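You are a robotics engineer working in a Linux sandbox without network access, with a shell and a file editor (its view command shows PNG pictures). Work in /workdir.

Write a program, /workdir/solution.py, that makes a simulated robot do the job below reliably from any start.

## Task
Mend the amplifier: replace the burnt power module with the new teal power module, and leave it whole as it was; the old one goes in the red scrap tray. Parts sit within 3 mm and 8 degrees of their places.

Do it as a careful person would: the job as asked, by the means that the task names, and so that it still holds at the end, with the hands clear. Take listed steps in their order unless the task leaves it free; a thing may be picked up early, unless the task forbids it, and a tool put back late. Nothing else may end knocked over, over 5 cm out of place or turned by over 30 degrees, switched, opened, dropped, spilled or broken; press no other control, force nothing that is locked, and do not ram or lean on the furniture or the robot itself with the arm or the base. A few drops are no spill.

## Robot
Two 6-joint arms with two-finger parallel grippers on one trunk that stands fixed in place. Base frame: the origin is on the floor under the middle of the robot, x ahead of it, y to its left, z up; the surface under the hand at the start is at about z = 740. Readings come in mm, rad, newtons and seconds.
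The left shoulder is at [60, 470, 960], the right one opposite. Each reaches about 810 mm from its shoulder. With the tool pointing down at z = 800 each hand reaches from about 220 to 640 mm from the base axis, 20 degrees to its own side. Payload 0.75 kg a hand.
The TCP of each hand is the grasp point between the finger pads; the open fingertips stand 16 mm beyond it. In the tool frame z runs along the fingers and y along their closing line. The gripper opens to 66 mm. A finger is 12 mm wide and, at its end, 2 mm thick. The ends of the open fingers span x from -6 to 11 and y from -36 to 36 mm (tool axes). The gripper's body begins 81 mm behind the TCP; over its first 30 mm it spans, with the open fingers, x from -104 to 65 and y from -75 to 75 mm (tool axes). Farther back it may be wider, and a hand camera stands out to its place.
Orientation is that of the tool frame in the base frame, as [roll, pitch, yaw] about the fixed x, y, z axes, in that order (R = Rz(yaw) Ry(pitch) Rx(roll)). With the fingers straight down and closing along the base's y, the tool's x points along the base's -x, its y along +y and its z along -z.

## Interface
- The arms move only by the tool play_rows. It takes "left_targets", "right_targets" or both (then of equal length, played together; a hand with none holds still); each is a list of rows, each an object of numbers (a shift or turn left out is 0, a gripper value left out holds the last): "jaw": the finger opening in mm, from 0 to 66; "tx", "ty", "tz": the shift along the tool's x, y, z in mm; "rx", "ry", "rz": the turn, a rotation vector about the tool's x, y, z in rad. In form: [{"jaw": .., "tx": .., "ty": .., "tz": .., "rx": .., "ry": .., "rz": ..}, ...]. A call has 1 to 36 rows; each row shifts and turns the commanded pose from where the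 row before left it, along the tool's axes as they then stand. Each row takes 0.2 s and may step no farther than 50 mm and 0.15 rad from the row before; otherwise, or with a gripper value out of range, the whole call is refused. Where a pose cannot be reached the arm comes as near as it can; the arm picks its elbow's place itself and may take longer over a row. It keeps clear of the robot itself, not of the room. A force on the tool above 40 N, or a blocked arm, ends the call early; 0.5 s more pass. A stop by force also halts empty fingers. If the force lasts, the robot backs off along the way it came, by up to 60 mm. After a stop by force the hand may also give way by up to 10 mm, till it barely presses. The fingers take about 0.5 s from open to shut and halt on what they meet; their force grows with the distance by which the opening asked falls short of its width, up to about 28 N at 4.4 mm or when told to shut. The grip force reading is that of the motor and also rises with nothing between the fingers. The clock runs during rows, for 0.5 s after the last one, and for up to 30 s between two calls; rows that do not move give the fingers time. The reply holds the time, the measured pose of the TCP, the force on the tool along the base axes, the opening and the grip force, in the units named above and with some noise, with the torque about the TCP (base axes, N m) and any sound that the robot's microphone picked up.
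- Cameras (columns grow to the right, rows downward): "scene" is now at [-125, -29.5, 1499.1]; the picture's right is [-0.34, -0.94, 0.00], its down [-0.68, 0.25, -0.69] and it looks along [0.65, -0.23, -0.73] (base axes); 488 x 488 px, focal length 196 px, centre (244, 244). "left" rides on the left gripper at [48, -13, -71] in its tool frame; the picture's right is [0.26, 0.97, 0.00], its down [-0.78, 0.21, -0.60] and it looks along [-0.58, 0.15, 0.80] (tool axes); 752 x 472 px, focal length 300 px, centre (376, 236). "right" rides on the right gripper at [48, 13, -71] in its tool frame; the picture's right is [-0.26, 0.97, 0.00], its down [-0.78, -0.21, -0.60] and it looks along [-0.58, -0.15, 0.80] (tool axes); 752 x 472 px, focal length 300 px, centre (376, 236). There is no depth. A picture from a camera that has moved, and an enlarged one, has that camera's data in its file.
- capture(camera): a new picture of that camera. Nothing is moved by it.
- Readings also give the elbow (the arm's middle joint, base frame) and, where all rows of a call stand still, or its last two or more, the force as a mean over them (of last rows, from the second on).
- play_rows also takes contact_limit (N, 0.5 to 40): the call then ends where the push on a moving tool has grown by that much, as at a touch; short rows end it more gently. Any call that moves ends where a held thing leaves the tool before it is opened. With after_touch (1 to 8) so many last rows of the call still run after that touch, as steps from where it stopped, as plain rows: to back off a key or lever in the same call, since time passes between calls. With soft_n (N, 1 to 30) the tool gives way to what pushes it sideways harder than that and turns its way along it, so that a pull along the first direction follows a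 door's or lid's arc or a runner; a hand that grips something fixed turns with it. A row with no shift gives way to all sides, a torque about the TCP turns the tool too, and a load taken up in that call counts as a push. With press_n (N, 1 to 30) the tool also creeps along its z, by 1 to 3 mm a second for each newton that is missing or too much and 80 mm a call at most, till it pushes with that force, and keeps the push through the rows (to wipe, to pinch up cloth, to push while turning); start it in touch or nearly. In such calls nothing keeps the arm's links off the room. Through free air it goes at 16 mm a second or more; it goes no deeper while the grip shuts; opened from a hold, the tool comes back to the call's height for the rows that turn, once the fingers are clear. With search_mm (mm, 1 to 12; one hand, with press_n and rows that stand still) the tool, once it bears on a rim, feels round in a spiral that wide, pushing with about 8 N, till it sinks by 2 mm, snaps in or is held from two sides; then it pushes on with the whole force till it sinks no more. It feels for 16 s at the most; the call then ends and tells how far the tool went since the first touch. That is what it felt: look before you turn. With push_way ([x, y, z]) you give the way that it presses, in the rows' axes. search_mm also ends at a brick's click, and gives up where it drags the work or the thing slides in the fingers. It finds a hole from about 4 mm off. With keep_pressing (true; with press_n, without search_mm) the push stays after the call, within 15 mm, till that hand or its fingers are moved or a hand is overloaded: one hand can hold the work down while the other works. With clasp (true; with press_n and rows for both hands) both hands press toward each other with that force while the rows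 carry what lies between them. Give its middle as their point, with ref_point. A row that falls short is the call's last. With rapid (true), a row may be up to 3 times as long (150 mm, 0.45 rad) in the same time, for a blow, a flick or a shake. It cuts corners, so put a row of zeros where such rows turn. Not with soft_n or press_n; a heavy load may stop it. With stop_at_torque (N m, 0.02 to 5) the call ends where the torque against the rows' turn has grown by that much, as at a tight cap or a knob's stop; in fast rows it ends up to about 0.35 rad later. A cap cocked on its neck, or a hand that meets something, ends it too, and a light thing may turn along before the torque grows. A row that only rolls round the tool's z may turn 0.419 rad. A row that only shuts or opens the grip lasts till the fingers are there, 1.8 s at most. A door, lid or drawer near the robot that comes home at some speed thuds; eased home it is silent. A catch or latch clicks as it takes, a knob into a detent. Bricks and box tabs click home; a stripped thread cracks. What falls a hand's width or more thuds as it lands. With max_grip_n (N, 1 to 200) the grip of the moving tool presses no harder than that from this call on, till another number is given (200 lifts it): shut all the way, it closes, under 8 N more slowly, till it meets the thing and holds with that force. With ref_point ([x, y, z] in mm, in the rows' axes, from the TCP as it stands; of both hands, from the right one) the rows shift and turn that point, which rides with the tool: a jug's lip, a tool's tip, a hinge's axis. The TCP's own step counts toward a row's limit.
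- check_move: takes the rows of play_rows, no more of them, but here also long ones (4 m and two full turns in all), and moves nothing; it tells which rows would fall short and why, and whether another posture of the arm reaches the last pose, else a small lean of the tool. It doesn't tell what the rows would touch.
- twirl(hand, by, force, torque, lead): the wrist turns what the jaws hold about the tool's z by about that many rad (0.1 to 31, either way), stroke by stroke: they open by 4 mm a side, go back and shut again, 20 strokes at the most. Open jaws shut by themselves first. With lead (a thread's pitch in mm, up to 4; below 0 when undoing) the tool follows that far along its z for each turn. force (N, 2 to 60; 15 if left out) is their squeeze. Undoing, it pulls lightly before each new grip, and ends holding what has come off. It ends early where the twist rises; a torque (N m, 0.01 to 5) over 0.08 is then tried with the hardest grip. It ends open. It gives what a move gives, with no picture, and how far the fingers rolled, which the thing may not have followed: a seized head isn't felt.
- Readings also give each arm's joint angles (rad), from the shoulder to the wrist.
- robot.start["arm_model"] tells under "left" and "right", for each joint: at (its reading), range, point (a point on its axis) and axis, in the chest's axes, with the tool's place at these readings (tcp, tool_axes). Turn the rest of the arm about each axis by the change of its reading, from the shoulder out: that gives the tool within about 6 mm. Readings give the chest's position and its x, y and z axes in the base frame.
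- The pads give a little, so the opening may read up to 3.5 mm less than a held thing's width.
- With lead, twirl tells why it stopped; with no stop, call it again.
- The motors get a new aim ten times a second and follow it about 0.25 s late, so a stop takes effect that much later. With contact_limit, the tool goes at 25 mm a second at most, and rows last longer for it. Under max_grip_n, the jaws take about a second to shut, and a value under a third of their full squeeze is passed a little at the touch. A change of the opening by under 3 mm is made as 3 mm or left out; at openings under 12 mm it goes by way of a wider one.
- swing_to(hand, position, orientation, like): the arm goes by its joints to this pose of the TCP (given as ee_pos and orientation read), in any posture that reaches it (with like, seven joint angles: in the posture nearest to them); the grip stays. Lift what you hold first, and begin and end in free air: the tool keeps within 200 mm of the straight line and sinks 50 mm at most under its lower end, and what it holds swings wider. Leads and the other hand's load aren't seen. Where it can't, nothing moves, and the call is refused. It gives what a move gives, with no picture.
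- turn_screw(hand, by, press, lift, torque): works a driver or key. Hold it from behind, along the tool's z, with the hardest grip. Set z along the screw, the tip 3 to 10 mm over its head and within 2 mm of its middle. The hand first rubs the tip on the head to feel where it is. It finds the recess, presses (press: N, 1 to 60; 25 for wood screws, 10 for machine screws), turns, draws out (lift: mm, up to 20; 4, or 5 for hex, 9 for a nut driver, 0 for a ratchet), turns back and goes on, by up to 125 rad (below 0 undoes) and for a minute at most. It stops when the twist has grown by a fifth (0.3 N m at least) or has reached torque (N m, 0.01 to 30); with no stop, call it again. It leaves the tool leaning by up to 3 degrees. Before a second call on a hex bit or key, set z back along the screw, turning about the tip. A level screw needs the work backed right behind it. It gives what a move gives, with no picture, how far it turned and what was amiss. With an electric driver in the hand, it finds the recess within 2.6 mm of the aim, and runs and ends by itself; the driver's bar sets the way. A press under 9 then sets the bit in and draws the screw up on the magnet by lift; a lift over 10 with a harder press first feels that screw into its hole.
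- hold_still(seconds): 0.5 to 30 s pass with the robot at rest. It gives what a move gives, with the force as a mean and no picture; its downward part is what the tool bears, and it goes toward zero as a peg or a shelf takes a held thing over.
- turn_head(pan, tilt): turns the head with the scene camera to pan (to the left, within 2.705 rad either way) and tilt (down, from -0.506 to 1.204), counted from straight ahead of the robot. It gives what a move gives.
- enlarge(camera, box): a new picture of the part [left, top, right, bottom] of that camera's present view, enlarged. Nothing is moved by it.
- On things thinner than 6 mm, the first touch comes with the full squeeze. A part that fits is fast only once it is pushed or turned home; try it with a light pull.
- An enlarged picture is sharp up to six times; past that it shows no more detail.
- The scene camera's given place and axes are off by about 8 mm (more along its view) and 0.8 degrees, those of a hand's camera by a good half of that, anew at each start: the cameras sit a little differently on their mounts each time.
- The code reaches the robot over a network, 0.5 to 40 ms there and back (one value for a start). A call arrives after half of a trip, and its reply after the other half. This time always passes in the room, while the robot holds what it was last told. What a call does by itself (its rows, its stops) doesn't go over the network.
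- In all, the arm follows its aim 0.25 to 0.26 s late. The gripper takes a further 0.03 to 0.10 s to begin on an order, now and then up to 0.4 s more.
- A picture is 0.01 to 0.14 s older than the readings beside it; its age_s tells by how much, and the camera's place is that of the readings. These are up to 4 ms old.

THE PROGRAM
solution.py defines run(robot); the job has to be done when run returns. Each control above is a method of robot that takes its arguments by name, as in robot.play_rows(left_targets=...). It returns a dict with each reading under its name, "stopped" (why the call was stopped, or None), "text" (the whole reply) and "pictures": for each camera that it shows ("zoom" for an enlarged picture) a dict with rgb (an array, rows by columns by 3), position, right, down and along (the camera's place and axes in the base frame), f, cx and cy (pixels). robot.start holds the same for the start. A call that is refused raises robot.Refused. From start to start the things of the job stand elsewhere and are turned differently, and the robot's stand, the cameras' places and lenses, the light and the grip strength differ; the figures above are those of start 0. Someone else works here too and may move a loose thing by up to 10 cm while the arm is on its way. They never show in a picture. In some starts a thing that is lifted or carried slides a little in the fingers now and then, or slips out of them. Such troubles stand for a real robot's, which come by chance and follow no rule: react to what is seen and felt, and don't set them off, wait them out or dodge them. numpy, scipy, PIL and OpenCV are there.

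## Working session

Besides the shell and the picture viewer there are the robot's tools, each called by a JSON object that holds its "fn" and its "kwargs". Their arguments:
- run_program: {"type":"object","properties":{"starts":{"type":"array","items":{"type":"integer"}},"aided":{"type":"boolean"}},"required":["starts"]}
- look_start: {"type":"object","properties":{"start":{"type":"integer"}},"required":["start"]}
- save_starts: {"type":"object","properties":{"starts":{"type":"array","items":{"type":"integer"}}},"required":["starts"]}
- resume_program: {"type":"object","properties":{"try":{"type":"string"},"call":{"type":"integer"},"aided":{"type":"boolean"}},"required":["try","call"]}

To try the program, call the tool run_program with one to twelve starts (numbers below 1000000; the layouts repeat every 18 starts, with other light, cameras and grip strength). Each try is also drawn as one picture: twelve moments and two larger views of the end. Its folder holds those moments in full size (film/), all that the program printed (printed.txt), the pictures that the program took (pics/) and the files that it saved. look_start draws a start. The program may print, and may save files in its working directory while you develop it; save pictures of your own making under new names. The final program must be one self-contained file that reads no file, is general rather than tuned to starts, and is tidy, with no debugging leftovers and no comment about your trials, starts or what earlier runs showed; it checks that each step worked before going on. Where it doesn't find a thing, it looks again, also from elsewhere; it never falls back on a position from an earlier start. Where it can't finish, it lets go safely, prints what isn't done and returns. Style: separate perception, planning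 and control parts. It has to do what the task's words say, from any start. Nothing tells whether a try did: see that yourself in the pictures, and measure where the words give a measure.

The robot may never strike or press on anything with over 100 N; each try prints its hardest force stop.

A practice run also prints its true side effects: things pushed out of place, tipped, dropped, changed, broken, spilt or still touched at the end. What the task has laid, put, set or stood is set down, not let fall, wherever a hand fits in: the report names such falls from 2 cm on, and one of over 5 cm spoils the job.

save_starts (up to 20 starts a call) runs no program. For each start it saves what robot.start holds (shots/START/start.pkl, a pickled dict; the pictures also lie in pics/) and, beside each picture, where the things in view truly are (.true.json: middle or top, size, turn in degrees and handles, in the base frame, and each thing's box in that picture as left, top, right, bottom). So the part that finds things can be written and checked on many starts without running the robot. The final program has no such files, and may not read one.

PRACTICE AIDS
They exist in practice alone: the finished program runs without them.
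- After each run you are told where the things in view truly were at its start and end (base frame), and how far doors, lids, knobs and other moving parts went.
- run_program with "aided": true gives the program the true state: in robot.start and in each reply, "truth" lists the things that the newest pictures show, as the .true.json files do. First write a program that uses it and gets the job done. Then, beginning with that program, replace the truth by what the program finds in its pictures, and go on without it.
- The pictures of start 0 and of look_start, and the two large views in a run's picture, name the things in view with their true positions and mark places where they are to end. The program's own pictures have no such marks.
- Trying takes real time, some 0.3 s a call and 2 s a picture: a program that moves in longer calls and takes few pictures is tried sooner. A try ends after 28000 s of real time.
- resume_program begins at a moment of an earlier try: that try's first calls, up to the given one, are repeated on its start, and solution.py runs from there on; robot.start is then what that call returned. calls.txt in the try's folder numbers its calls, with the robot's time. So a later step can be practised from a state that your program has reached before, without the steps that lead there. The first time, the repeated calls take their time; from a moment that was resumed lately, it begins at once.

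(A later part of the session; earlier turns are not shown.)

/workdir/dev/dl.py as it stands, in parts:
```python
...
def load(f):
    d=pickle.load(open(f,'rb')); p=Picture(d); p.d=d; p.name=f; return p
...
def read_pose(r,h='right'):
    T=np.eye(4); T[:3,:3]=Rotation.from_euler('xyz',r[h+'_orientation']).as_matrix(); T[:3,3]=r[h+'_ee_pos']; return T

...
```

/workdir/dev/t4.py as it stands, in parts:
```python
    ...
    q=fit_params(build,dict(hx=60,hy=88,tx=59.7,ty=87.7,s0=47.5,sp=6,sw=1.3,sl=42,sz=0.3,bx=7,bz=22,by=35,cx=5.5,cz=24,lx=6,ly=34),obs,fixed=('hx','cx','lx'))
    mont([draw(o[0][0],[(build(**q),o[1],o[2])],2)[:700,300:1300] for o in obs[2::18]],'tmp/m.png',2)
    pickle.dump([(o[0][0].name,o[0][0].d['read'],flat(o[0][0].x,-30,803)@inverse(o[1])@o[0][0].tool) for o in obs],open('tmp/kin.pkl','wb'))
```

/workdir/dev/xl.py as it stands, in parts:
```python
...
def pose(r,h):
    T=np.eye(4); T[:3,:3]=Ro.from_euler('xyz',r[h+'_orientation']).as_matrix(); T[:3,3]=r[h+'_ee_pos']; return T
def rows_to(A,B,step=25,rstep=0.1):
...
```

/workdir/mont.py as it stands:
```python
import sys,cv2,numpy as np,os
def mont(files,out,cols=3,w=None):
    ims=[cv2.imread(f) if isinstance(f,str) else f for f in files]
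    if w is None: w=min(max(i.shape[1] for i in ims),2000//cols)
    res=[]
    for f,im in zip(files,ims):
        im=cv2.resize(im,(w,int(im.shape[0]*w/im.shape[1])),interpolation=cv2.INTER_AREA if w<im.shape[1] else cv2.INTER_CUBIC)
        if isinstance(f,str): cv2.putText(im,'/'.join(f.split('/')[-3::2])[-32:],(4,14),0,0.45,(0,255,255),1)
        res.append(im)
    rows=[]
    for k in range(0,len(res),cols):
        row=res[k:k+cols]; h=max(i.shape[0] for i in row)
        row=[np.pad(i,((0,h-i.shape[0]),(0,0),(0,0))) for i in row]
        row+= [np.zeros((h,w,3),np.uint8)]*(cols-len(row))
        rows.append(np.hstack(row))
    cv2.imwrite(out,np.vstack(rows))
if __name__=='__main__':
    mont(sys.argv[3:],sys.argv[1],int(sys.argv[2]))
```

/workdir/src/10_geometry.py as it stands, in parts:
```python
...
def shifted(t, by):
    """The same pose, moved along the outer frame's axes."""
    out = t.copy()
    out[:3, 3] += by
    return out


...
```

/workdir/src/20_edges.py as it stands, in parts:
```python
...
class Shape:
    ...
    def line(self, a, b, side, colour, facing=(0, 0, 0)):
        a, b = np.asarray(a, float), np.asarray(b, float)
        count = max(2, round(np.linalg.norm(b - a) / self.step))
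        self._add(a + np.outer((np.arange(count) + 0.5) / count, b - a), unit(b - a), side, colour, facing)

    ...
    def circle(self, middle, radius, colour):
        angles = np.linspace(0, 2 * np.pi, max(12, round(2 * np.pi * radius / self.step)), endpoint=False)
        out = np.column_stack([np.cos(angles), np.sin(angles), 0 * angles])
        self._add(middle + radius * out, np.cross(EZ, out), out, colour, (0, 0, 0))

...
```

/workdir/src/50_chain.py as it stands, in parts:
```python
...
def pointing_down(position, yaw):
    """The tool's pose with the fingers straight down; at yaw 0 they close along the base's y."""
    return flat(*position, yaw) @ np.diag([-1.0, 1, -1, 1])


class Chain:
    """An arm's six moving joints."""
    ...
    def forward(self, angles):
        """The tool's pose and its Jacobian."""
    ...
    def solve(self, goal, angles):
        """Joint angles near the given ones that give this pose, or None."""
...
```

```bash
cd /workdir; cat > dev/a1.py <<'E'
from dl import *
for d in ('runs/007_start0','runs/007_start16'):
    m,log=pickle.load(open(d+'/log.pkl','rb')); ch=Chain(m['right'],np.array([0,0,960.])); print(d)
    L=[];Tq=[]
    for n,(tag,T,qc,r) in enumerate(log):
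        qj=np.array(r['right_joint angles'])[ch.moving]; q=ch.solve(read_pose(r),qj); F,J=ch.forward(q)
        w=np.r_[r['right_contact_force'],np.array(r['right_wrist_torque'])*1000]; tau=J.T@w/1000
        L.append(qc-q);Tq.append(tau)
        if (d[-1]=='0' and n>0) or n>46: print(tag,np.degrees(q).round(2),'lag',np.degrees(qc-q).round(2),'tau',tau.round(2))
    L=np.array(L);Tq=np.array(Tq)
    for j in range(6): print(j,np.polyfit(L[:,j],Tq[:,j],1),np.std(Tq[:,j]-np.polyval(np.polyfit(L[:,j],Tq[:,j],1),L[:,j])))
E
PYTHONPATH=$PYTHONPATH:dev python3 dev/a1.py
```

```text
runs/007_start0
go [  4.33   0.47 129.8    0.7   48.97 -86.16] lag [-0.37  0.79  0.48 -0.76 -0.5   0.11] tau [ 0.21 -1.53 -2.    0.02 -0.3  -0.04]
tri [  4.09   0.88 130.56   1.19  48.87 -86.39] lag [ 0.16  0.88  0.21 -0.75  0.1   0.83] tau [-0.14 -1.13 -1.07 -0.19 -0.28 -0.04]
tri [  4.54   1.53 130.8    1.76  49.37 -85.47] lag [ 0.01  0.72  0.47 -0.82  0.11  0.42] tau [-0.27 -1.4  -1.75 -0.08 -0.63  0.01]
tri [  5.04   1.92 131.52   1.84  49.62 -84.66] lag [-0.19  0.84  0.26 -0.4   0.35  0.1 ] tau [-0.04 -1.49 -1.85 -0.12 -0.59 -0.08]
tri [  5.06   2.5  131.94   2.77  50.04 -84.84] lag [ 0.09  0.76  0.34 -0.83  0.43  0.79] tau [ 0.   -1.32 -1.86 -0.01 -0.71 -0.  ]
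tri [  5.25   3.06 132.36   3.19  50.87 -84.46] lag [ 0.2   0.7   0.42 -0.75  0.11  0.9 ] tau [-0.43 -1.46 -1.8  -0.32 -0.64 -0.04]
tri [  5.27   3.08 132.46   2.82  50.83 -84.35] lag [-0.11  0.17 -0.18 -0.88 -0.36  0.29] tau [-0.22  0.93  2.65 -0.1   1.22  0.03]
tri [  4.85   3.06 132.4    2.65  50.08 -85.28] lag [ 0.01 -0.31 -0.62 -1.21 -0.11  0.73] tau [0.39 1.87 3.22 0.24 1.3  0.04]
tri [  4.77   2.99 131.81   1.89  49.48 -85.39] lag [-0.21 -0.73 -0.53 -0.95 -0.01  0.33] tau [-0.02  1.56  1.33  0.06  0.27  0.06]
tri [  4.49   2.67 131.5    1.24  49.07 -85.72] lag [-0.24 -0.91 -0.72 -0.8  -0.1   0.16] tau [-0.01  2.02  2.    0.07  0.44  0.05]
tri [  3.93   2.31 130.75   1.02  48.7  -86.69] lag [ 0.02 -1.06 -0.48 -1.08 -0.23  0.63] tau [0.08 2.25 1.98 0.08 0.26 0.02]
tri [  3.65   1.77 130.38   0.28  48.34 -86.98] lag [ 0.   -1.01 -0.6  -0.84 -0.36  0.42] tau [0.1  1.83 1.54 0.17 0.31 0.08]
tri [  3.47   1.22 129.93   0.02  47.56 -87.49] lag [-0.12 -0.96 -0.65 -1.08 -0.08  0.44] tau [0.24 2.11 1.99 0.24 0.45 0.07]
tri [  3.2    0.46 129.61  -0.72  47.1  -87.85] lag [-0.15 -0.71 -0.84 -0.84 -0.13  0.3 ] tau [-0.08  2.38  2.24  0.1   0.52  0.06]
tri [  2.87   0.28 128.71  -1.16  46.94 -88.43] lag [-0.12 -1.02 -0.43 -0.9  -0.46  0.38] tau [0.22 2.26 1.94 0.18 0.4  0.03]
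tri [  2.7   -0.11 128.11  -1.88  46.42 -88.8 ] lag [-0.25 -1.13 -0.34 -0.68 -0.45  0.25] tau [0.21 2.26 2.29 0.2  0.63 0.02]
tri [  2.71  -0.15 128.09  -1.39  46.37 -88.7 ] lag [ 0.05 -0.59  0.18 -0.67  0.1   0.64] tau [ 0.12  0.73 -0.38 -0.03 -0.79 -0.03]
tri [  2.87  -0.16 128.24  -0.73  47.04 -88.54] lag [ 0.18 -0.08  0.54 -0.83 -0.06  0.98] tau [-0.53 -0.62 -2.45 -0.36 -1.42 -0.05]
tri [  3.29  -0.15 128.85  -0.43  47.37 -87.5 ] lag [ 0.07  0.4   0.42 -0.63  0.1   0.45] tau [-0.19 -1.43 -1.99 -0.2  -0.69 -0.07]
tri [  3.56   0.11 129.37   0.12  47.62 -87.18] lag [ 0.09  0.65  0.4  -0.68  0.36  0.62] tau [-0.13 -1.81 -2.23 -0.18 -0.8  -0.06]
tri [  3.66   0.46 129.89   1.06  48.3  -87.18] lag [ 0.3   0.79  0.38 -1.12  0.17  1.12] tau [-0.11 -1.57 -2.   -0.16 -0.76 -0.07]
wait [  3.72   0.5  129.94   1.07  48.39 -87.01] lag [ 0.23  0.75  0.33 -1.13  0.09  0.95] tau [-0.27 -1.52 -1.89 -0.22 -0.63 -0.04]
wait [  3.74   0.5  130.05   1.07  48.28 -87.1 ] lag [ 0.21  0.76  0.22 -1.13  0.19  1.05] tau [-0.07 -0.81 -0.62 -0.15 -0.21 -0.07]
go [ 54.29  34.49  73.52  -0.2   71.91 -35.63] lag [ 0.11  0.57 -0.79  0.18  0.34 -0.01] tau [ 0.19  1.63  4.97  0.08  3.14 -0.02]
tri [ 54.52  35.3   73.35  -0.01  72.72 -34.99] lag [ 0.18  0.26 -0.13  0.48  0.03 -0.15] tau [-0.34  1.59  4.43 -0.21  2.67 -0.07]
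tri [ 54.88  35.6   73.34   0.38  73.03 -34.34] lag [ 0.12  0.46  0.39  0.59  0.22 -0.3 ] tau [-0.61 -1.76 -1.26 -0.33 -0.37 -0.06]
tri [ 55.3   36.09  73.68   0.97  73.53 -34.13] lag [-0.    0.47  0.55  0.5   0.22 -0.01] tau [-0.76 -2.4  -2.06 -0.39 -0.7  -0.05]
tri [ 55.56  36.57  74.46   1.55  73.98 -33.65] lag [0.04 0.49 0.27 0.42 0.27 0.02] tau [-0.55 -2.28 -2.03 -0.24 -0.61 -0.03]
tri [ 55.86  37.01  75.16   1.91  74.28 -33.06] lag [ 0.04  0.55  0.06  0.57  0.47 -0.08] tau [-0.25 -1.13 -0.11 -0.25  0.25 -0.07]
tri [ 55.77  37.24  75.08   1.84  74.29 -33.46] lag [-0.17 -0.17 -0.35  0.13 -0.04 -0.18] tau [-0.26 -0.45  0.61 -0.11  0.87 -0.01]
tri [ 55.6   37.21  75.06   1.09  73.61 -33.56] lag [-0.3  -0.65 -0.83  0.38  0.14 -0.58] tau [0.23 2.56 2.65 0.18 1.1  0.02]
tri [ 55.27  37.11  74.46   0.52  73.39 -34.15] lag [-0.27 -1.04 -0.74  0.45 -0.14 -0.49] tau [0.79 2.94 3.13 0.39 1.34 0.04]
tri [ 54.94  37.13  73.45   0.15  73.2  -34.8 ] lag [-0.24 -1.57 -0.23  0.33 -0.45 -0.34] tau [0.1  2.44 2.46 0.15 0.89 0.03]
tri [ 54.62  37.07  72.8   -0.28  72.74 -35.42] lag [-0.22 -2.01 -0.07  0.25 -0.49 -0.22] tau [-0.06  2.29  0.33  0.12 -0.63  0.06]
tri [ 54.2   36.51  72.35  -0.62  72.11 -35.76] lag [-0.1  -1.95 -0.13  0.09 -0.36 -0.38] tau [-0.13  2.66  1.05  0.03 -0.22  0.03]
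tri [ 53.97  36.16  71.73  -1.11  71.75 -36.24] lag [-0.17 -2.1   0.    0.08 -0.5  -0.4 ] tau [0.24 3.6  2.68 0.28 0.66 0.06]
tri [ 53.73  35.76  71.17  -1.75  71.23 -36.79] lag [-0.23 -2.2   0.06  0.22 -0.48 -0.35] tau [0.17 3.85 2.6  0.25 0.38 0.07]
tri [ 53.42  35.11  70.75  -2.24  70.67 -37.38] lag [-0.22 -2.05 -0.03  0.21 -0.42 -0.26] tau [ 0.05  1.84 -0.17  0.11 -0.82  0.01]
tri [ 53.08  34.3   70.68  -2.72  69.63 -37.6 ] lag [-0.18 -1.74 -0.46  0.19  0.12 -0.53] tau [ 0.53  1.66 -0.82  0.23 -1.26  0.03]
tri [ 53.13  34.28  70.64  -2.36  69.82 -37.62] lag [ 0.08 -1.22  0.09  0.34  0.43 -0.02] tau [-0.25 -0.56 -3.71 -0.18 -2.84  0.02]
tri [ 53.24  34.27  70.74  -1.81  70.7  -37.21] lag [ 0.26 -0.7   0.49  0.28  0.05  0.07] tau [-0.36 -1.98 -3.84 -0.31 -2.39 -0.06]
tri [ 53.66  34.32  71.06  -1.54  71.11 -37.01] lag [ 0.15 -0.26  0.67  0.52  0.14  0.38] tau [ 0.   -1.91 -2.5  -0.14 -1.35 -0.02]
tri [ 53.84  34.34  71.55  -0.82  71.45 -36.44] lag [0.26 0.22 0.67 0.29 0.3  0.3 ] tau [ 0.11 -1.98 -1.89 -0.06 -0.81 -0.06]
tri [ 54.18  34.58  72.51  -0.34  72.03 -35.75] lag [0.22 0.48 0.22 0.31 0.22 0.11] tau [-0.18 -1.74 -0.65 -0.07  0.11 -0.04]
wait [ 54.25  34.7   72.66  -0.27  72.15 -35.7 ] lag [0.15 0.36 0.07 0.24 0.1  0.06] tau [-0.34 -1.01  0.36 -0.09  0.62 -0.01]
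wait [ 54.28  34.72  72.7   -0.31  72.15 -35.66] lag [0.12 0.35 0.03 0.28 0.1  0.03] tau [-0.42 -0.95  0.57 -0.11  0.72 -0.01]
go [ 47.51  47.86  48.76  -0.34  83.53 -42.49] lag [-0.19  0.13  0.32  0.3  -0.56 -0.24] tau [-0.02  2.85  5.84 -0.03  4.37  0.04]
tri [ 47.54  48.35  48.44   0.02  83.67 -42.1 ] lag [ 0.08  0.13  1.13  0.45 -0.19 -0.12] tau [-0.12 -2.88 -2.46 -0.12 -1.01 -0.03]
tri [ 47.8   48.85  48.96   0.42  84.09 -41.98] lag [ 0.11  0.13  1.12  0.55 -0.12  0.26] tau [-0.13 -2.45 -2.09 -0.12 -0.9  -0.02]
tri [ 48.12  49.21  50.2    1.04  84.6  -41.29] lag [ 0.1   0.28  0.38  0.43 -0.13  0.07] tau [-0.14  0.97  3.36 -0.16  2.77 -0.02]
tri [ 48.38  49.62  50.12   1.43  85.08 -40.66] lag [ 0.14  0.36  0.96  0.54 -0.11 -0.07] tau [-0.41 -2.17 -1.99 -0.22 -0.97 -0.04]
tri [ 48.76  50.04  50.81   1.9   85.4  -40.39] lag [0.06 0.45 0.77 0.57 0.08 0.17] tau [-0.43 -2.59 -2.38 -0.22 -1.07 -0.05]
tri [ 48.58  50.23  50.89   1.96  85.57 -40.56] lag [-0.06 -0.24  0.19  0.01 -0.6  -0.16] tau [0.53 2.68 5.18 0.12 3.75 0.02]
tri [ 48.29  50.14  50.4    1.45  85.02 -41.13] lag [-0.07 -0.65  0.17  0.02 -0.55 -0.1 ] tau [0.01 1.96 3.22 0.05 2.16 0.01]
tri [ 48.08  50.12  50.37   0.72  84.31 -41.27] lag [-0.16 -1.14 -0.3   0.25 -0.33 -0.46] tau [ 0.01  2.05  1.93  0.04  0.99 -0.01]
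tri [ 47.75  50.15  49.8    0.35  83.82 -42.1 ] lag [-0.13 -1.67 -0.22  0.12 -0.35 -0.12] tau [0.44 3.17 2.4  0.27 0.84 0.03]
tri [ 47.42  50.09  49.17  -0.08  83.6  -42.4 ] lag [-0.1  -2.1  -0.1   0.05 -0.63 -0.33] tau [0.4  3.19 2.16 0.22 0.61 0.04]
tri [ 47.08  49.38  49.17  -0.55  82.51 -43.1 ] lag [-0.07 -1.89 -0.59  0.02 -0.03 -0.12] tau [ 0.08  1.11 -1.46  0.13 -1.97  0.03]
tri [ 46.87  48.96  48.68  -1.25  82.19 -43.75] lag [-0.15 -1.98 -0.6   0.22 -0.22  0.02] tau [ 0.06  3.87  2.46  0.09  0.52 -0.  ]
tri [ 46.48  48.81  47.57  -1.59  82.16 -44.05] lag [-0.06 -2.32  0.    0.06 -0.68 -0.18] tau [-0.1   3.59  2.09  0.09  0.32  0.02]
tri [ 46.19  48.48  46.41  -2.03  81.81 -44.67] lag [-0.07 -2.49  0.67 -0.   -0.83 -0.06] tau [ 0.26  0.18 -2.49  0.14 -2.6  -0.01]
tri [ 45.99  47.83  46.51  -2.55  81.26 -44.78] lag [-0.17 -2.34  0.07  0.02 -0.79 -0.44] tau [0.41 2.91 1.71 0.29 0.34 0.04]
tri [ 46.01  47.62  46.67  -2.14  81.22 -44.86] lag [ 0.11 -1.64  0.41  0.11 -0.24  0.13] tau [-0.57  0.15 -2.6  -0.27 -2.95  0.01]
tri [ 46.21  47.61  47.1   -1.75  81.22 -44.64] lag [ 0.2  -1.12  0.48  0.22  0.25  0.42] tau [ 0.16 -2.03 -4.76 -0.09 -4.03 -0.03]
tri [ 46.61  47.74  47.14  -1.3   82.12 -43.76] lag [ 0.11 -0.76  0.94  0.27 -0.14  0.04] tau [-0.13 -2.29 -3.62 -0.16 -2.66 -0.05]
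tri [ 46.95  47.61  47.81  -1.04  82.72 -43.48] lag [ 0.07 -0.13  0.77  0.51 -0.24  0.25] tau [-0.22 -3.06 -3.24 -0.22 -1.69 -0.03]
tri [ 47.2   48.13  47.79  -0.4   83.61 -42.74] lag [ 0.12 -0.15  1.28  0.37 -0.63  0.01] tau [-0.27 -0.27  1.02 -0.17  1.08 -0.03]
wait [ 47.25  48.06  48.    -0.4   83.47 -42.69] lag [ 0.07 -0.08  1.07  0.37 -0.5  -0.04] tau [-0.16 -0.42  1.05 -0.13  1.21 -0.01]
wait [ 47.22  48.14  47.92  -0.32  83.56 -42.72] lag [ 0.1  -0.15  1.15  0.29 -0.58 -0.  ] tau [-0.23 -0.87  0.91 -0.16  1.32 -0.05]
0 [-55.75  -0.05] 0.24900629572615304
1 [-81.66  -0.38] 1.4517751214579984
2 [-154.97    0.5 ] 2.0132500960511917
3 [-2.63 -0.03] 0.18198727125205016
4 [-81.57  -0.23] 1.445295405640434
5 [-2.01 -0.  ] 0.039890887412839075
runs/007_start16
go [ 47.69  47.96  48.53  -0.83  83.51 -42.19] lag [-0.37  0.04  0.49  0.8  -0.5  -0.53] tau [0.25 1.66 4.2  0.06 3.33 0.01]
tri [ 47.69  48.84  48.01  -0.15  84.39 -42.26] lag [-0.07 -0.34  1.51  0.62 -0.88  0.04] tau [-0.24 -0.83  0.21 -0.16  0.62  0.02]
tri [ 47.76  49.22  48.78   0.2   84.76 -41.75] lag [ 0.16 -0.22  1.24  0.78 -0.75  0.03] tau [-0.23 -0.16  1.67 -0.2   1.68 -0.05]
tri [ 48.08  49.47  49.48   0.94  84.98 -41.49] lag [ 0.14  0.03  1.03  0.53 -0.47  0.27] tau [-0.62 -2.16 -1.47 -0.3  -0.32 -0.06]
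tri [ 48.35  50.02  50.     1.29  85.22 -40.76] lag [ 0.17 -0.02  1.02  0.68 -0.21  0.04] tau [-0.48 -1.53 -1.05 -0.27 -0.36 -0.05]
tri [ 48.72  50.38  50.79   1.65  85.53 -40.43] lag [ 0.1   0.12  0.73  0.82 -0.02  0.21] tau [-0.24 -1.51 -1.01 -0.22 -0.32 -0.04]
tri [ 48.69  50.39  50.82   1.65  85.5  -40.4 ] lag [-0.17 -0.39  0.2   0.32 -0.48 -0.32] tau [0.21 1.26 3.53 0.13 2.87 0.02]
tri [ 48.5   50.37  50.75   0.98  84.63 -40.96] lag [-0.28 -0.87 -0.24  0.49 -0.11 -0.26] tau [0.63 1.56 2.68 0.31 1.87 0.05]
tri [ 48.09  50.43  49.89   0.7   84.32 -41.38] lag [-0.16 -1.43  0.12  0.27 -0.3  -0.34] tau [0.11 2.31 2.45 0.14 1.21 0.05]
tri [ 47.96  50.41  49.27   0.09  83.98 -41.63] lag [-0.34 -1.91  0.24  0.38 -0.46 -0.59] tau [0.28 2.62 2.32 0.2  0.94 0.06]
tri [ 47.58  50.27  49.2   -0.33  83.24 -42.37] lag [-0.26 -2.27 -0.18  0.3  -0.22 -0.35] tau [ 0.74  1.53 -1.2   0.33 -1.94  0.02]
tri [ 47.37  50.31  47.66  -0.9   83.45 -43.18] lag [-0.35 -2.81  0.86  0.37 -0.93 -0.04] tau [-0.13  2.95  1.26  0.06 -0.35  0.03]
tri [ 47.02  49.33  47.77  -1.38  82.21 -43.47] lag [-0.3  -2.33  0.25  0.35 -0.2  -0.25] tau [ 0.41 -0.59 -4.28  0.2  -4.02  0.03]
tri [ 46.77  48.63  47.73  -1.96  81.65 -44.04] lag [-0.35 -2.13 -0.21  0.44 -0.14 -0.18] tau [ 0.19  0.92 -2.19  0.13 -2.73  0.02]
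tri [ 46.43  48.35  46.93  -2.41  81.31 -44.31] lag [-0.31 -2.35  0.09  0.39 -0.3  -0.41] tau [-0.08 -0.76 -3.88 -0.05 -3.57  0.04]
tri [ 46.2   48.12  46.42  -2.82  81.   -44.99] lag [-0.38 -2.62  0.1   0.29 -0.49 -0.23] tau [ 0.19  2.71  0.56  0.19 -0.78  0.03]
tri [ 46.12  48.16  46.49  -2.72  81.11 -44.68] lag [-0.   -2.16  0.53  0.69 -0.1  -0.04] tau [-0.05 -1.49 -4.73 -0.19 -4.23 -0.03]
tri [ 46.4   48.18  47.2   -2.28  81.64 -44.43] lag [ 0.02 -1.68  0.31  0.75 -0.13  0.21] tau [ 0.67 -1.39 -4.04  0.08 -3.35 -0.02]
tri [ 46.58  48.16  47.95  -1.56  81.91 -43.77] lag [ 0.15 -1.16  0.07  0.54  0.11  0.05] tau [ 0.21  0.74 -0.27 -0.03 -0.8  -0.04]
tri [ 47.04  48.16  48.54  -1.31  82.29 -43.35] lag [-0.01 -0.66 -0.03  0.78  0.23  0.13] tau [-0.26 -0.76 -2.1  -0.2  -1.8  -0.03]
tri [ 47.12  48.21  48.49  -0.55  83.16 -42.97] lag [ 0.2  -0.21  0.52  0.52 -0.15  0.25] tau [ 0.04 -1.42 -1.84 -0.04 -1.24 -0.06]
wait [ 47.25  48.25  48.8   -0.5   83.1  -42.95] lag [ 0.07 -0.25  0.22  0.47 -0.08  0.23] tau [-0.22 -1.56 -1.83 -0.02 -1.04  0.  ]
wait [ 47.29  48.27  48.82  -0.58  83.14 -42.9 ] lag [ 0.03 -0.27  0.19  0.55 -0.12  0.18] tau [-0.26 -1.24 -1.68 -0.01 -1.07 -0.01]
0 [-43.94  -0.06] 0.28852157926006966
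1 [-55.03  -0.33] 1.2154563746246148
2 [-96.41  -0.04] 1.8697630700602106
3 [-5.98  0.02] 0.21032999652295312
4 [-61.53  -0.39] 1.398253840656399
5 [-3.37 -0.  ] 0.0477446544862075
```

```bash
cd /workdir; cat > dev/a1.py <<'E'
from dl import *
for d in ('runs/007_start0',):
    m,log=pickle.load(open(d+'/log.pkl','rb')); ch=Chain(m['right'],np.array([0,0,960.])); print(d)
    for n,(tag,T,qc,r) in enumerate(log):
        qj=np.array(r['right_joint angles'])[ch.moving]; q=ch.solve(read_pose(r),qj); F,J=ch.forward(qj)
        g=gap(read_pose(r),F); g[3:]=np.degrees(g[3:]); e=gap(read_pose(r),T); e[3:]=np.degrees(e[3:])
        if n>23: print(tag,'lagj',np.degrees(qc-qj).round(2),'pose-fk',g.round(2),'read-cmd',e.round(1))
E
PYTHONPATH=$PYTHONPATH:dev python3 dev/a1.py
```

```text
runs/007_start0
go lagj [ 0.09  0.57 -0.9   0.14  0.46  0.06] pose-fk [ 0.38 -0.1   0.55 -0.03 -0.02 -0.09] read-cmd [ 0.1 -2.6  1.1 -0.  -0.2 -0.1]
tri lagj [ 0.21  0.27 -0.05  0.47 -0.07 -0.13] pose-fk [-0.2   0.11 -0.44  0.01 -0.02  0.02] read-cmd [ 2.5 -2.   1.6 -0.1 -0.5 -0.2]
tri lagj [ 0.11  0.48  0.45  0.69  0.14 -0.32] pose-fk [-0.24  0.1  -0.47  0.06  0.07 -0.02] read-cmd [ 4.5  1.1  5.8  0.5 -1.1 -0.2]
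tri lagj [ 0.01  0.47  0.54  0.56  0.12 -0.05] pose-fk [-0.05  0.46  0.02  0.11 -0.01  0.03] read-cmd [ 3.9  2.7  6.5  0.7 -1.1  0.2]
tri lagj [0.08 0.45 0.24 0.37 0.34 0.05] pose-fk [-0.16  0.08  0.46 -0.03 -0.04  0.02] read-cmd [ 3.3  1.7  5.2  0.6 -0.9  0.1]
tri lagj [-0.02  0.55  0.05  0.58  0.44 -0.25] pose-fk [ 0.46 -0.14  0.01  0.05  0.01  0.1 ] read-cmd [ 3.6  1.2  4.6  0.6 -1.   0.1]
tri lagj [-0.2  -0.12 -0.45  0.08  0.05 -0.12] pose-fk [ 0.41 -0.17  0.   -0.07 -0.01 -0.07] read-cmd [-2.2 -1.4 -3.1 -0.6  0.2  0. ]
tri lagj [-0.28 -0.62 -0.89  0.27  0.12 -0.56] pose-fk [ 0.31  0.14  0.02 -0.02 -0.11  0.05] read-cmd [-4.  -3.6 -9.4 -1.3  0.4 -0.1]
tri lagj [-0.29 -1.12 -0.7   0.46 -0.26 -0.55] pose-fk [ 0.36  0.22  0.48  0.15 -0.09  0.03] read-cmd [ -4.2  -4.7 -12.4  -1.8   0.7  -0.1]
tri lagj [-0.19 -1.57 -0.17  0.36 -0.47 -0.36] pose-fk [-0.56  0.13 -0.29 -0.01  0.04  0.06] read-cmd [ -3.9  -3.8 -14.7  -2.    1.    0. ]
tri lagj [-0.2  -2.07 -0.1   0.26 -0.46 -0.11] pose-fk [-0.08  0.2   0.61  0.04 -0.03 -0.09] read-cmd [ -3.9  -3.6 -18.   -2.2   1.3   0.1]
tri lagj [-0.1  -1.94 -0.2   0.05 -0.33 -0.44] pose-fk [ 0.28  0.07  0.19 -0.01 -0.05  0.07] read-cmd [ -3.2  -3.5 -18.   -2.    1.4  -0.3]
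tri lagj [-0.17 -2.15  0.05  0.18 -0.54 -0.43] pose-fk [-0.24  0.13  0.23  0.09  0.05 -0.  ] read-cmd [ -3.6  -2.9 -18.9  -2.1   1.5  -0.2]
tri lagj [-0.18 -2.25  0.12  0.19 -0.53 -0.35] pose-fk [-0.28  0.1   0.15  0.01 -0.04  0.06] read-cmd [ -3.4  -2.4 -19.7  -2.2   1.4  -0.1]
tri lagj [-0.2  -2.06  0.02  0.15 -0.45 -0.22] pose-fk [-0.05 -0.07 -0.11 -0.03 -0.05  0.  ] read-cmd [ -3.2  -2.2 -18.9  -2.1   1.3  -0. ]
tri lagj [-0.21 -1.76 -0.36  0.28  0.08 -0.55] pose-fk [-0.18 -0.24 -0.33  0.02  0.09 -0.03] read-cmd [ -2.8  -2.  -18.5  -1.7   1.1  -0.3]
tri lagj [ 0.09 -1.26  0.14  0.26  0.35 -0.05] pose-fk [ 0.14  0.01  0.12  0.01 -0.1   0.07] read-cmd [  1.9  -0.5 -10.5  -0.8   0.2   0. ]
tri lagj [ 0.22 -0.76  0.64  0.36 -0.07  0.05] pose-fk [-0.07 -0.26 -0.27  0.07  0.05 -0.04] read-cmd [ 3.7 -0.5 -3.8 -0.3 -0.1 -0.1]
tri lagj [ 0.23 -0.26  0.62  0.46  0.15  0.37] pose-fk [-0.35  0.5   0.26 -0.   -0.06  0.1 ] read-cmd [ 4.5  1.   1.2  0.1 -0.7  0.4]
tri lagj [0.3  0.24 0.61 0.27 0.36 0.24] pose-fk [-0.18  0.27  0.15 -0.02 -0.01  0.1 ] read-cmd [ 5.4  1.8  5.5  0.8 -0.9  0.1]
tri lagj [0.2  0.57 0.13 0.26 0.34 0.06] pose-fk [ 0.22 -0.3  -0.33 -0.13  0.03  0.05] read-cmd [ 3.9  0.3  5.4  0.6 -0.8 -0. ]
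wait lagj [0.09 0.34 0.13 0.26 0.06 0.06] pose-fk [ 0.31 -0.44 -0.19 -0.    0.02 -0.06] read-cmd [ 2.4 -0.3  3.5  0.3 -0.5 -0. ]
wait lagj [0.09 0.28 0.13 0.26 0.06 0.06] pose-fk [ 0.15 -0.48  0.02 -0.01 -0.02 -0.06] read-cmd [ 2.2 -0.4  3.2  0.2 -0.5 -0. ]
go lagj [-0.18  0.2   0.26  0.37 -0.45 -0.21] pose-fk [-0.41  0.05 -0.4  -0.05  0.13 -0.02] read-cmd [-0.9  0.2  2.9 -0.3 -0.1 -0. ]
tri lagj [ 0.12  0.18  0.99  0.47 -0.    0.  ] pose-fk [-0.41  0.19  0.26 -0.06  0.08 -0.09] read-cmd [ 4.6  1.5  7.1  0.5 -1.1 -0.1]
tri lagj [ 0.13 -0.    1.26  0.57 -0.25  0.27] pose-fk [-0.14  0.24  0.57  0.11 -0.07  0.  ] read-cmd [ 5.3  1.4  6.9  0.5 -1.2  0.2]
tri lagj [ 0.09  0.27  0.5   0.38 -0.21  0.08] pose-fk [ 0.01 -0.32 -0.54 -0.06 -0.02 -0.02] read-cmd [ 2.9 -0.4  4.5  0.1 -0.7  0. ]
tri lagj [ 0.1   0.37  1.    0.48 -0.11 -0.1 ] pose-fk [ 0.29 -0.5  -0.24 -0.07 -0.01  0.01] read-cmd [ 5.4  1.3  8.   0.6 -1.2 -0.1]
tri lagj [ 0.12  0.41  0.87  0.58 -0.01  0.05] pose-fk [-0.5   0.34 -0.13  0.04 -0.    0.17] read-cmd [ 4.9  1.8  7.7  0.6 -1.3  0.2]
tri lagj [-0.07 -0.21  0.2   0.08 -0.51 -0.22] pose-fk [-0.37 -0.22 -0.33 -0.05  0.14  0.03] read-cmd [-1.5 -0.9 -1.2 -0.5  0.4 -0.1]
tri lagj [-0.08 -0.71  0.27 -0.02 -0.61 -0.14] pose-fk [ 0.13 -0.26  0.02 -0.01 -0.04  0.04] read-cmd [-2.  -1.4 -5.2 -0.8  0.7 -0. ]
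tri lagj [-0.21 -1.21 -0.23  0.28 -0.42 -0.53] pose-fk [ 0.34 -0.09  0.29  0.1  -0.03  0.02] read-cmd [ -3.5  -2.8 -12.3  -1.5   1.   -0.2]
tri lagj [-0.11 -1.71 -0.21  0.07 -0.35 -0.11] pose-fk [-0.02  0.08  0.33 -0.01 -0.06  0.02] read-cmd [ -4.   -3.1 -17.2  -1.7   1.4   0. ]
tri lagj [-0.06 -2.09 -0.03 -0.03 -0.62 -0.33] pose-fk [-0.29 -0.2  -0.44 -0.12  0.    0.05] read-cmd [ -4.6  -3.8 -20.9  -2.1   1.9  -0.2]
tri lagj [-0.08 -1.91 -0.53 -0.01 -0.14 -0.14] pose-fk [ 0.27 -0.04 -0.22  0.03 -0.06  0.01] read-cmd [ -4.   -3.5 -21.7  -1.8   1.7  -0.1]
tri lagj [-0.21 -2.   -0.51  0.17 -0.3  -0.01] pose-fk [ 0.47 -0.5  -0.23 -0.02 -0.04 -0.01] read-cmd [ -4.5  -3.7 -22.8  -2.2   1.8   0.2]
tri lagj [-0.1  -2.33  0.08  0.07 -0.74 -0.22] pose-fk [ 0.22 -0.31 -0.28  0.01  0.01 -0.  ] read-cmd [ -3.8  -3.4 -23.2  -2.2   2.   -0.1]
tri lagj [-0.06 -2.43  0.67 -0.03 -0.84 -0.04] pose-fk [-0.06  0.   -0.62 -0.05  0.02 -0.01] read-cmd [ -2.6  -1.6 -21.6  -1.9   1.8  -0. ]
tri lagj [-0.19 -2.42  0.28  0.05 -0.94 -0.42] pose-fk [-0.1  -0.18 -0.4   0.03  0.01 -0.03] read-cmd [ -4.4  -2.1 -23.6  -2.2   2.1  -0.3]
tri lagj [ 0.11 -1.74  0.55  0.09 -0.21  0.08] pose-fk [-0.33 -0.46  0.23 -0.07  0.04  0.05] read-cmd [  0.4  -1.7 -14.3  -1.2   0.9   0. ]
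tri lagj [ 0.24 -1.24  0.65  0.19  0.17  0.35] pose-fk [-0.35 -0.01  0.3  -0.   -0.04  0.11] read-cmd [ 3.1 -0.8 -8.5 -0.5  0.1  0.2]
tri lagj [ 0.14 -0.74  0.86  0.29 -0.13  0.05] pose-fk [-0.08  0.38  0.27  0.05 -0.02  0.02] read-cmd [ 3.1  0.3 -2.5 -0.2 -0.2 -0.1]
tri lagj [ 0.09 -0.24  0.96  0.44 -0.32  0.26] pose-fk [-0.22 -0.29  0.14 -0.05 -0.05  0.02] read-cmd [ 3.3 -0.2  2.8 -0.1 -0.7  0.2]
tri lagj [ 0.11 -0.14  1.29  0.37 -0.62 -0.04] pose-fk [ 0.01 -0.15 -0.11 -0.02  0.02  0.04] read-cmd [ 3.7  0.4  5.2  0.1 -0.6 -0.1]
wait lagj [ 0.11 -0.2   1.29  0.37 -0.62 -0.1 ] pose-fk [-0.44  0.01  0.05  0.02 -0.02  0.1 ] read-cmd [ 3.2  0.5  4.8  0.1 -0.6 -0.1]
wait lagj [ 0.11 -0.2   1.29  0.37 -0.62 -0.1 ] pose-fk [-0.54  0.01 -0.25  0.02  0.1   0.1 ] read-cmd [ 3.1  0.5  4.5  0.1 -0.5 -0.1]
```

```bash
cd /workdir; cat > dev/e2.py <<'E'
import sys; sys.path.insert(0,'/workdir/dev')
from dl import *
from xl import rows_to
def run(robot):
    st=robot.start; ch=Chain(st['arm_model']['right'],np.array([0,0,960.]))
    C=read_pose(st); log=[]; qc=ch.solve(C,ch.at)
    robot.play_rows(left_targets=rows_to(read_pose(st,'left'),pointing_down([280,300,1000],0)))
    def go(T,tag,pad=0):
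        nonlocal C,qc
        r=robot.play_rows(right_targets=rows_to(C,T)+[{}]*pad); C=T; qc=ch.solve(T,qc)
        log.append((tag,T,qc,{k:v for k,v in r.items() if k not in('pictures','text')}))
    go(pointing_down([350,-250,980],0.7),'go')
    T0=pointing_down([405,-58,880],np.pi/2); go(T0,'go'); q0=qc.copy()
    for rep in range(2):
      for a in list(np.arange(0.1,3.05,.1))+list(np.arange(2.9,-2.05,-.1))+list(np.arange(-1.9,0.05,.1)):
        go(ch.forward(q0+np.radians(a)*np.array([.6,1.5,1,1,1,1]))[0],'tri')
    pickle.dump((st['arm_model'],log),open('log.pkl','wb'))
E
cp dev/e2.py solution.py
```

```text
(no output)
```

{"fn": "run_program", "kwargs": {"starts": [4], "aided": true}}

```text
start 4: the program ran to its end; ended at 157 s after 203 calls; force stops 0; side effects: none; picture: runs/008_start4/film.png
truly, at the start (base frame, mm): teal power module middle [288.0, -157.0, 750.0], turned 135.0 degrees; amplifier lid middle [405.0, -30.0, 810.0], turned -90.0 degrees; red scrap tray top [475.0, -300.0, 744.0], turned -90.0 degrees; amplifier middle [399.0, -30.0, 770.0], turned -90.0 degrees; module carrier middle [335.0, -245.0, 746.0], turned -90.0 degrees; red scrap tray middle [475.0, -300.0, 753.0], turned -90.0 degrees; leaflet middle [685.0, -87.0, 873.0], turned -94.0 degrees
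truly, at the end (base frame, mm): teal power module middle [288.0, -157.0, 750.0], turned 135.0 degrees; amplifier lid middle [405.0, -30.0, 810.0], turned -90.0 degrees; red scrap tray top [475.0, -300.0, 744.0], turned -90.0 degrees; amplifier middle [399.0, -30.0, 770.0], turned -90.0 degrees; module carrier middle [335.0, -245.0, 746.0], turned -90.0 degrees; leaflet middle [685.0, -87.0, 873.0], turned -94.0 degrees; red scrap tray middle [475.0, -300.0, 753.0], turned -90.0 degrees
```

```bash
cd /workdir; cat > dev/a2.py <<'E'
from dl import *
import matplotlib; matplotlib.use('Agg'); import matplotlib.pyplot as plt
m,log=pickle.load(open('runs/008_start4/log.pkl','rb')); ch=Chain(m['right'],np.array([0,0,960.]))
QC=np.degrees([l[2] for l in log[2:]]); QJ=np.degrees([np.array(l[3]['right_joint angles'])[ch.moving] for l in log[2:]])
fig,ax=plt.subplots(3,2,figsize=(16,13))
for j,a in enumerate(ax.flat):
    a.plot(QC[:100,j],QJ[:100,j],'.-');a.plot(QC[100:,j],QJ[100:,j],'.-'); a.grid(); a.set_title(str(j))
plt.tight_layout(); plt.savefig('tmp/m.png',dpi=90)
E
PYTHONPATH=$PYTHONPATH:dev python3 dev/a2.py
```

```text
Traceback (most recent call last):
  File "/workdir/dev/a2.py", line 2, in <module>
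    import matplotlib; matplotlib.use('Agg'); import matplotlib.pyplot as plt
    ^^^^^^^^^^^^^^^^^
ModuleNotFoundError: No module named 'matplotlib'
```

```bash
cd /workdir; cat >> dev/dl.py <<'E'
def plot(series,title='',size=(640,400),dots=True):
    W,H=size; im=np.full((H,W,3),255,np.uint8)
    xs=np.concatenate([np.ravel(s[0]) for s in series]); ys=np.concatenate([np.ravel(s[1]) for s in series])
    x0,x1,y0,y1=xs.min(),xs.max()+1e-9,ys.min(),ys.max()+1e-9
    f=lambda x,y:(int(45+(x-x0)/(x1-x0)*(W-55)),int(H-22-(y-y0)/(y1-y0)*(H-42)))
    def ticks(a,b):
        s=10**np.floor(np.log10((b-a)/4)); s*=[k for k in(1,2,5,10) if (b-a)/(s*k)<=10][0]; return np.arange(np.ceil(a/s)*s,b,s)
    for t in ticks(x0,x1): cv2.line(im,f(t,y0),f(t,y1),(220,)*3); cv2.putText(im,f'{t:.4g}',(f(t,y0)[0]-12,H-6),0,.38,(0,0,0))
    for t in ticks(y0,y1): cv2.line(im,f(x0,t),f(x1,t),(220,)*3); cv2.putText(im,f'{t:.4g}',(2,f(x0,t)[1]+4),0,.38,(0,0,0))
    for n,s in enumerate(series):
        c=[(200,0,0),(0,0,220),(0,150,0),(200,0,200),(0,160,200),(0,0,0)][n%6]; P=[f(x,y) for x,y in zip(*s[:2])]
        if len(s)<3: cv2.polylines(im,[np.array(P)],False,c,1,cv2.LINE_AA)
        if dots:
            for p in P: cv2.circle(im,p,2,c,-1)
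    cv2.putText(im,title,(50,14),0,.5,(0,0,0)); return im
E
cat > dev/a2.py <<'E'
from dl import *
m,log=pickle.load(open('runs/008_start4/log.pkl','rb')); ch=Chain(m['right'],np.array([0,0,960.]))
QC=np.degrees([l[2] for l in log[2:]]); QJ=np.degrees([np.array(l[3]['right_joint angles'])[ch.moving] for l in log[2:]])
mont([plot([(QC[:100,j],QJ[:100,j]),(QC[100:,j],QJ[100:,j])],str(j),(760,440)) for j in range(6)],'tmp/m.png',2)
E
PYTHONPATH=$PYTHONPATH:dev python3 dev/a2.py
```

```text
(no output)
```

View /workdir/tmp/m.png

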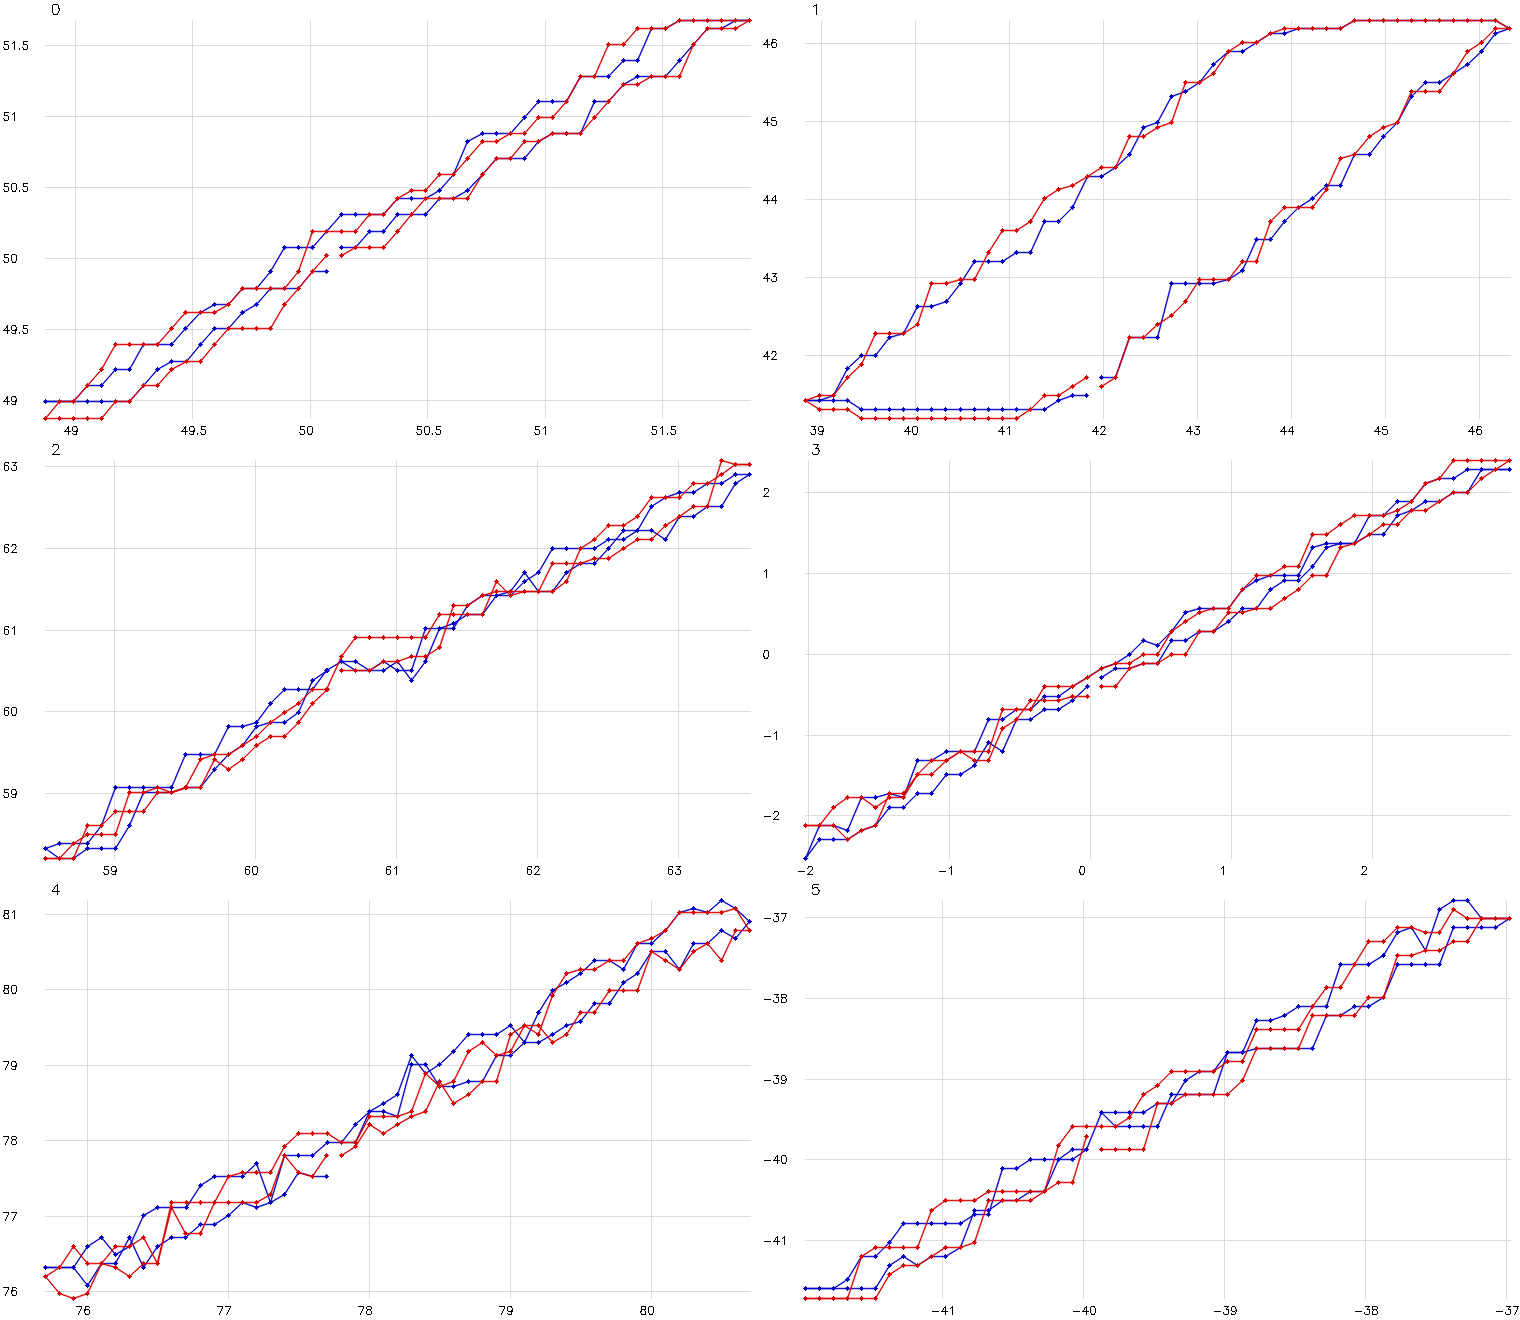

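```bash
cd /workdir; cat > dev/e3.py <<'E'
import sys; sys.path.insert(0,'/workdir/dev')
from dl import *
from xl import rows_to
def run(robot):
    st=robot.start; ch=Chain(st['arm_model']['right'],np.array([0,0,960.]))
    C=read_pose(st); log=[]; qc=ch.solve(C,ch.at)
    robot.play_rows(left_targets=rows_to(read_pose(st,'left'),pointing_down([280,300,1000],0)))
    def go(T,tag,pad=0):
        nonlocal C,qc
        r=robot.play_rows(right_targets=rows_to(C,T)+[{}]*pad); C=T; qc=ch.solve(T,qc)
        log.append((tag,T,qc,{k:v for k,v in r.items() if k not in('pictures','text')}))
    go(pointing_down([350,-250,980],0.7),'go')
    go(pointing_down([395,-68,890],np.pi/2),'go'); go(pointing_down([405,-58,880],np.pi/2),'go')
    for k in range(40): go(shifted(C,[.15,0,0]),'x')
    for k in range(40): go(shifted(C,[0,0,-.15]),'z')
    for k in range(30): go(C@pose(turn=(0,0,.001)),'rz')
    for k in range(30): go(C@pose(turn=(0,.001,0)),'ry')
    for k in range(15): go(C,'0')
    pickle.dump((st['arm_model'],log),open('log.pkl','wb'))
E
cp dev/e3.py solution.py
```

```text
(no output)
```

{"fn": "run_program", "kwargs": {"starts": [4], "aided": true}}

```text
start 4: the program ran to its end; ended at 121 s after 159 calls; force stops 0; side effects: none; picture: runs/009_start4/film.png
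truly, at the start (base frame, mm): teal power module middle [288.0, -157.0, 750.0], turned 135.0 degrees; amplifier lid middle [405.0, -30.0, 810.0], turned -90.0 degrees; red scrap tray top [475.0, -300.0, 744.0], turned -90.0 degrees; amplifier middle [399.0, -30.0, 770.0], turned -90.0 degrees; module carrier middle [335.0, -245.0, 746.0], turned -90.0 degrees; red scrap tray middle [475.0, -300.0, 753.0], turned -90.0 degrees; leaflet middle [685.0, -87.0, 873.0], turned -94.0 degrees
truly, at the end (base frame, mm): teal power module middle [288.0, -157.0, 750.0], turned 135.0 degrees; amplifier lid middle [405.0, -30.0, 810.0], turned -90.0 degrees; red scrap tray top [475.0, -300.0, 744.0], turned -90.0 degrees; amplifier middle [399.0, -30.0, 770.0], turned -90.0 degrees; module carrier middle [335.0, -245.0, 746.0], turned -90.0 degrees; leaflet middle [685.0, -87.0, 873.0], turned -94.0 degrees; red scrap tray middle [475.0, -300.0, 753.0], turned -90.0 degrees
```

```bash
cd /workdir; cat > dev/a2.py <<'E'
from dl import *
m,log=pickle.load(open('runs/009_start4/log.pkl','rb')); ch=Chain(m['right'],np.array([0,0,960.]))
QC=np.degrees([l[2] for l in log[2:]]); QJ=np.degrees([np.array(l[3]['right_joint angles'])[ch.moving] for l in log[2:]]); n=np.arange(len(QC))
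G=np.array([gap(read_pose(l[3]),log[2][1]) for l in log[2:]]);GC=np.array([gap(l[1],log[2][1]) for l in log[2:]])
mont([plot([(n,QC[:,j]),(n,QJ[:,j])],str(j),(620,330)) for j in range(6)]+[plot([(n,GC[:,j]),(n,G[:,j])],'pose'+str(j),(620,330)) for j in range(6)],'tmp/m.png',3)
E
PYTHONPATH=$PYTHONPATH:dev python3 dev/a2.py
```

```text
(no output)
```

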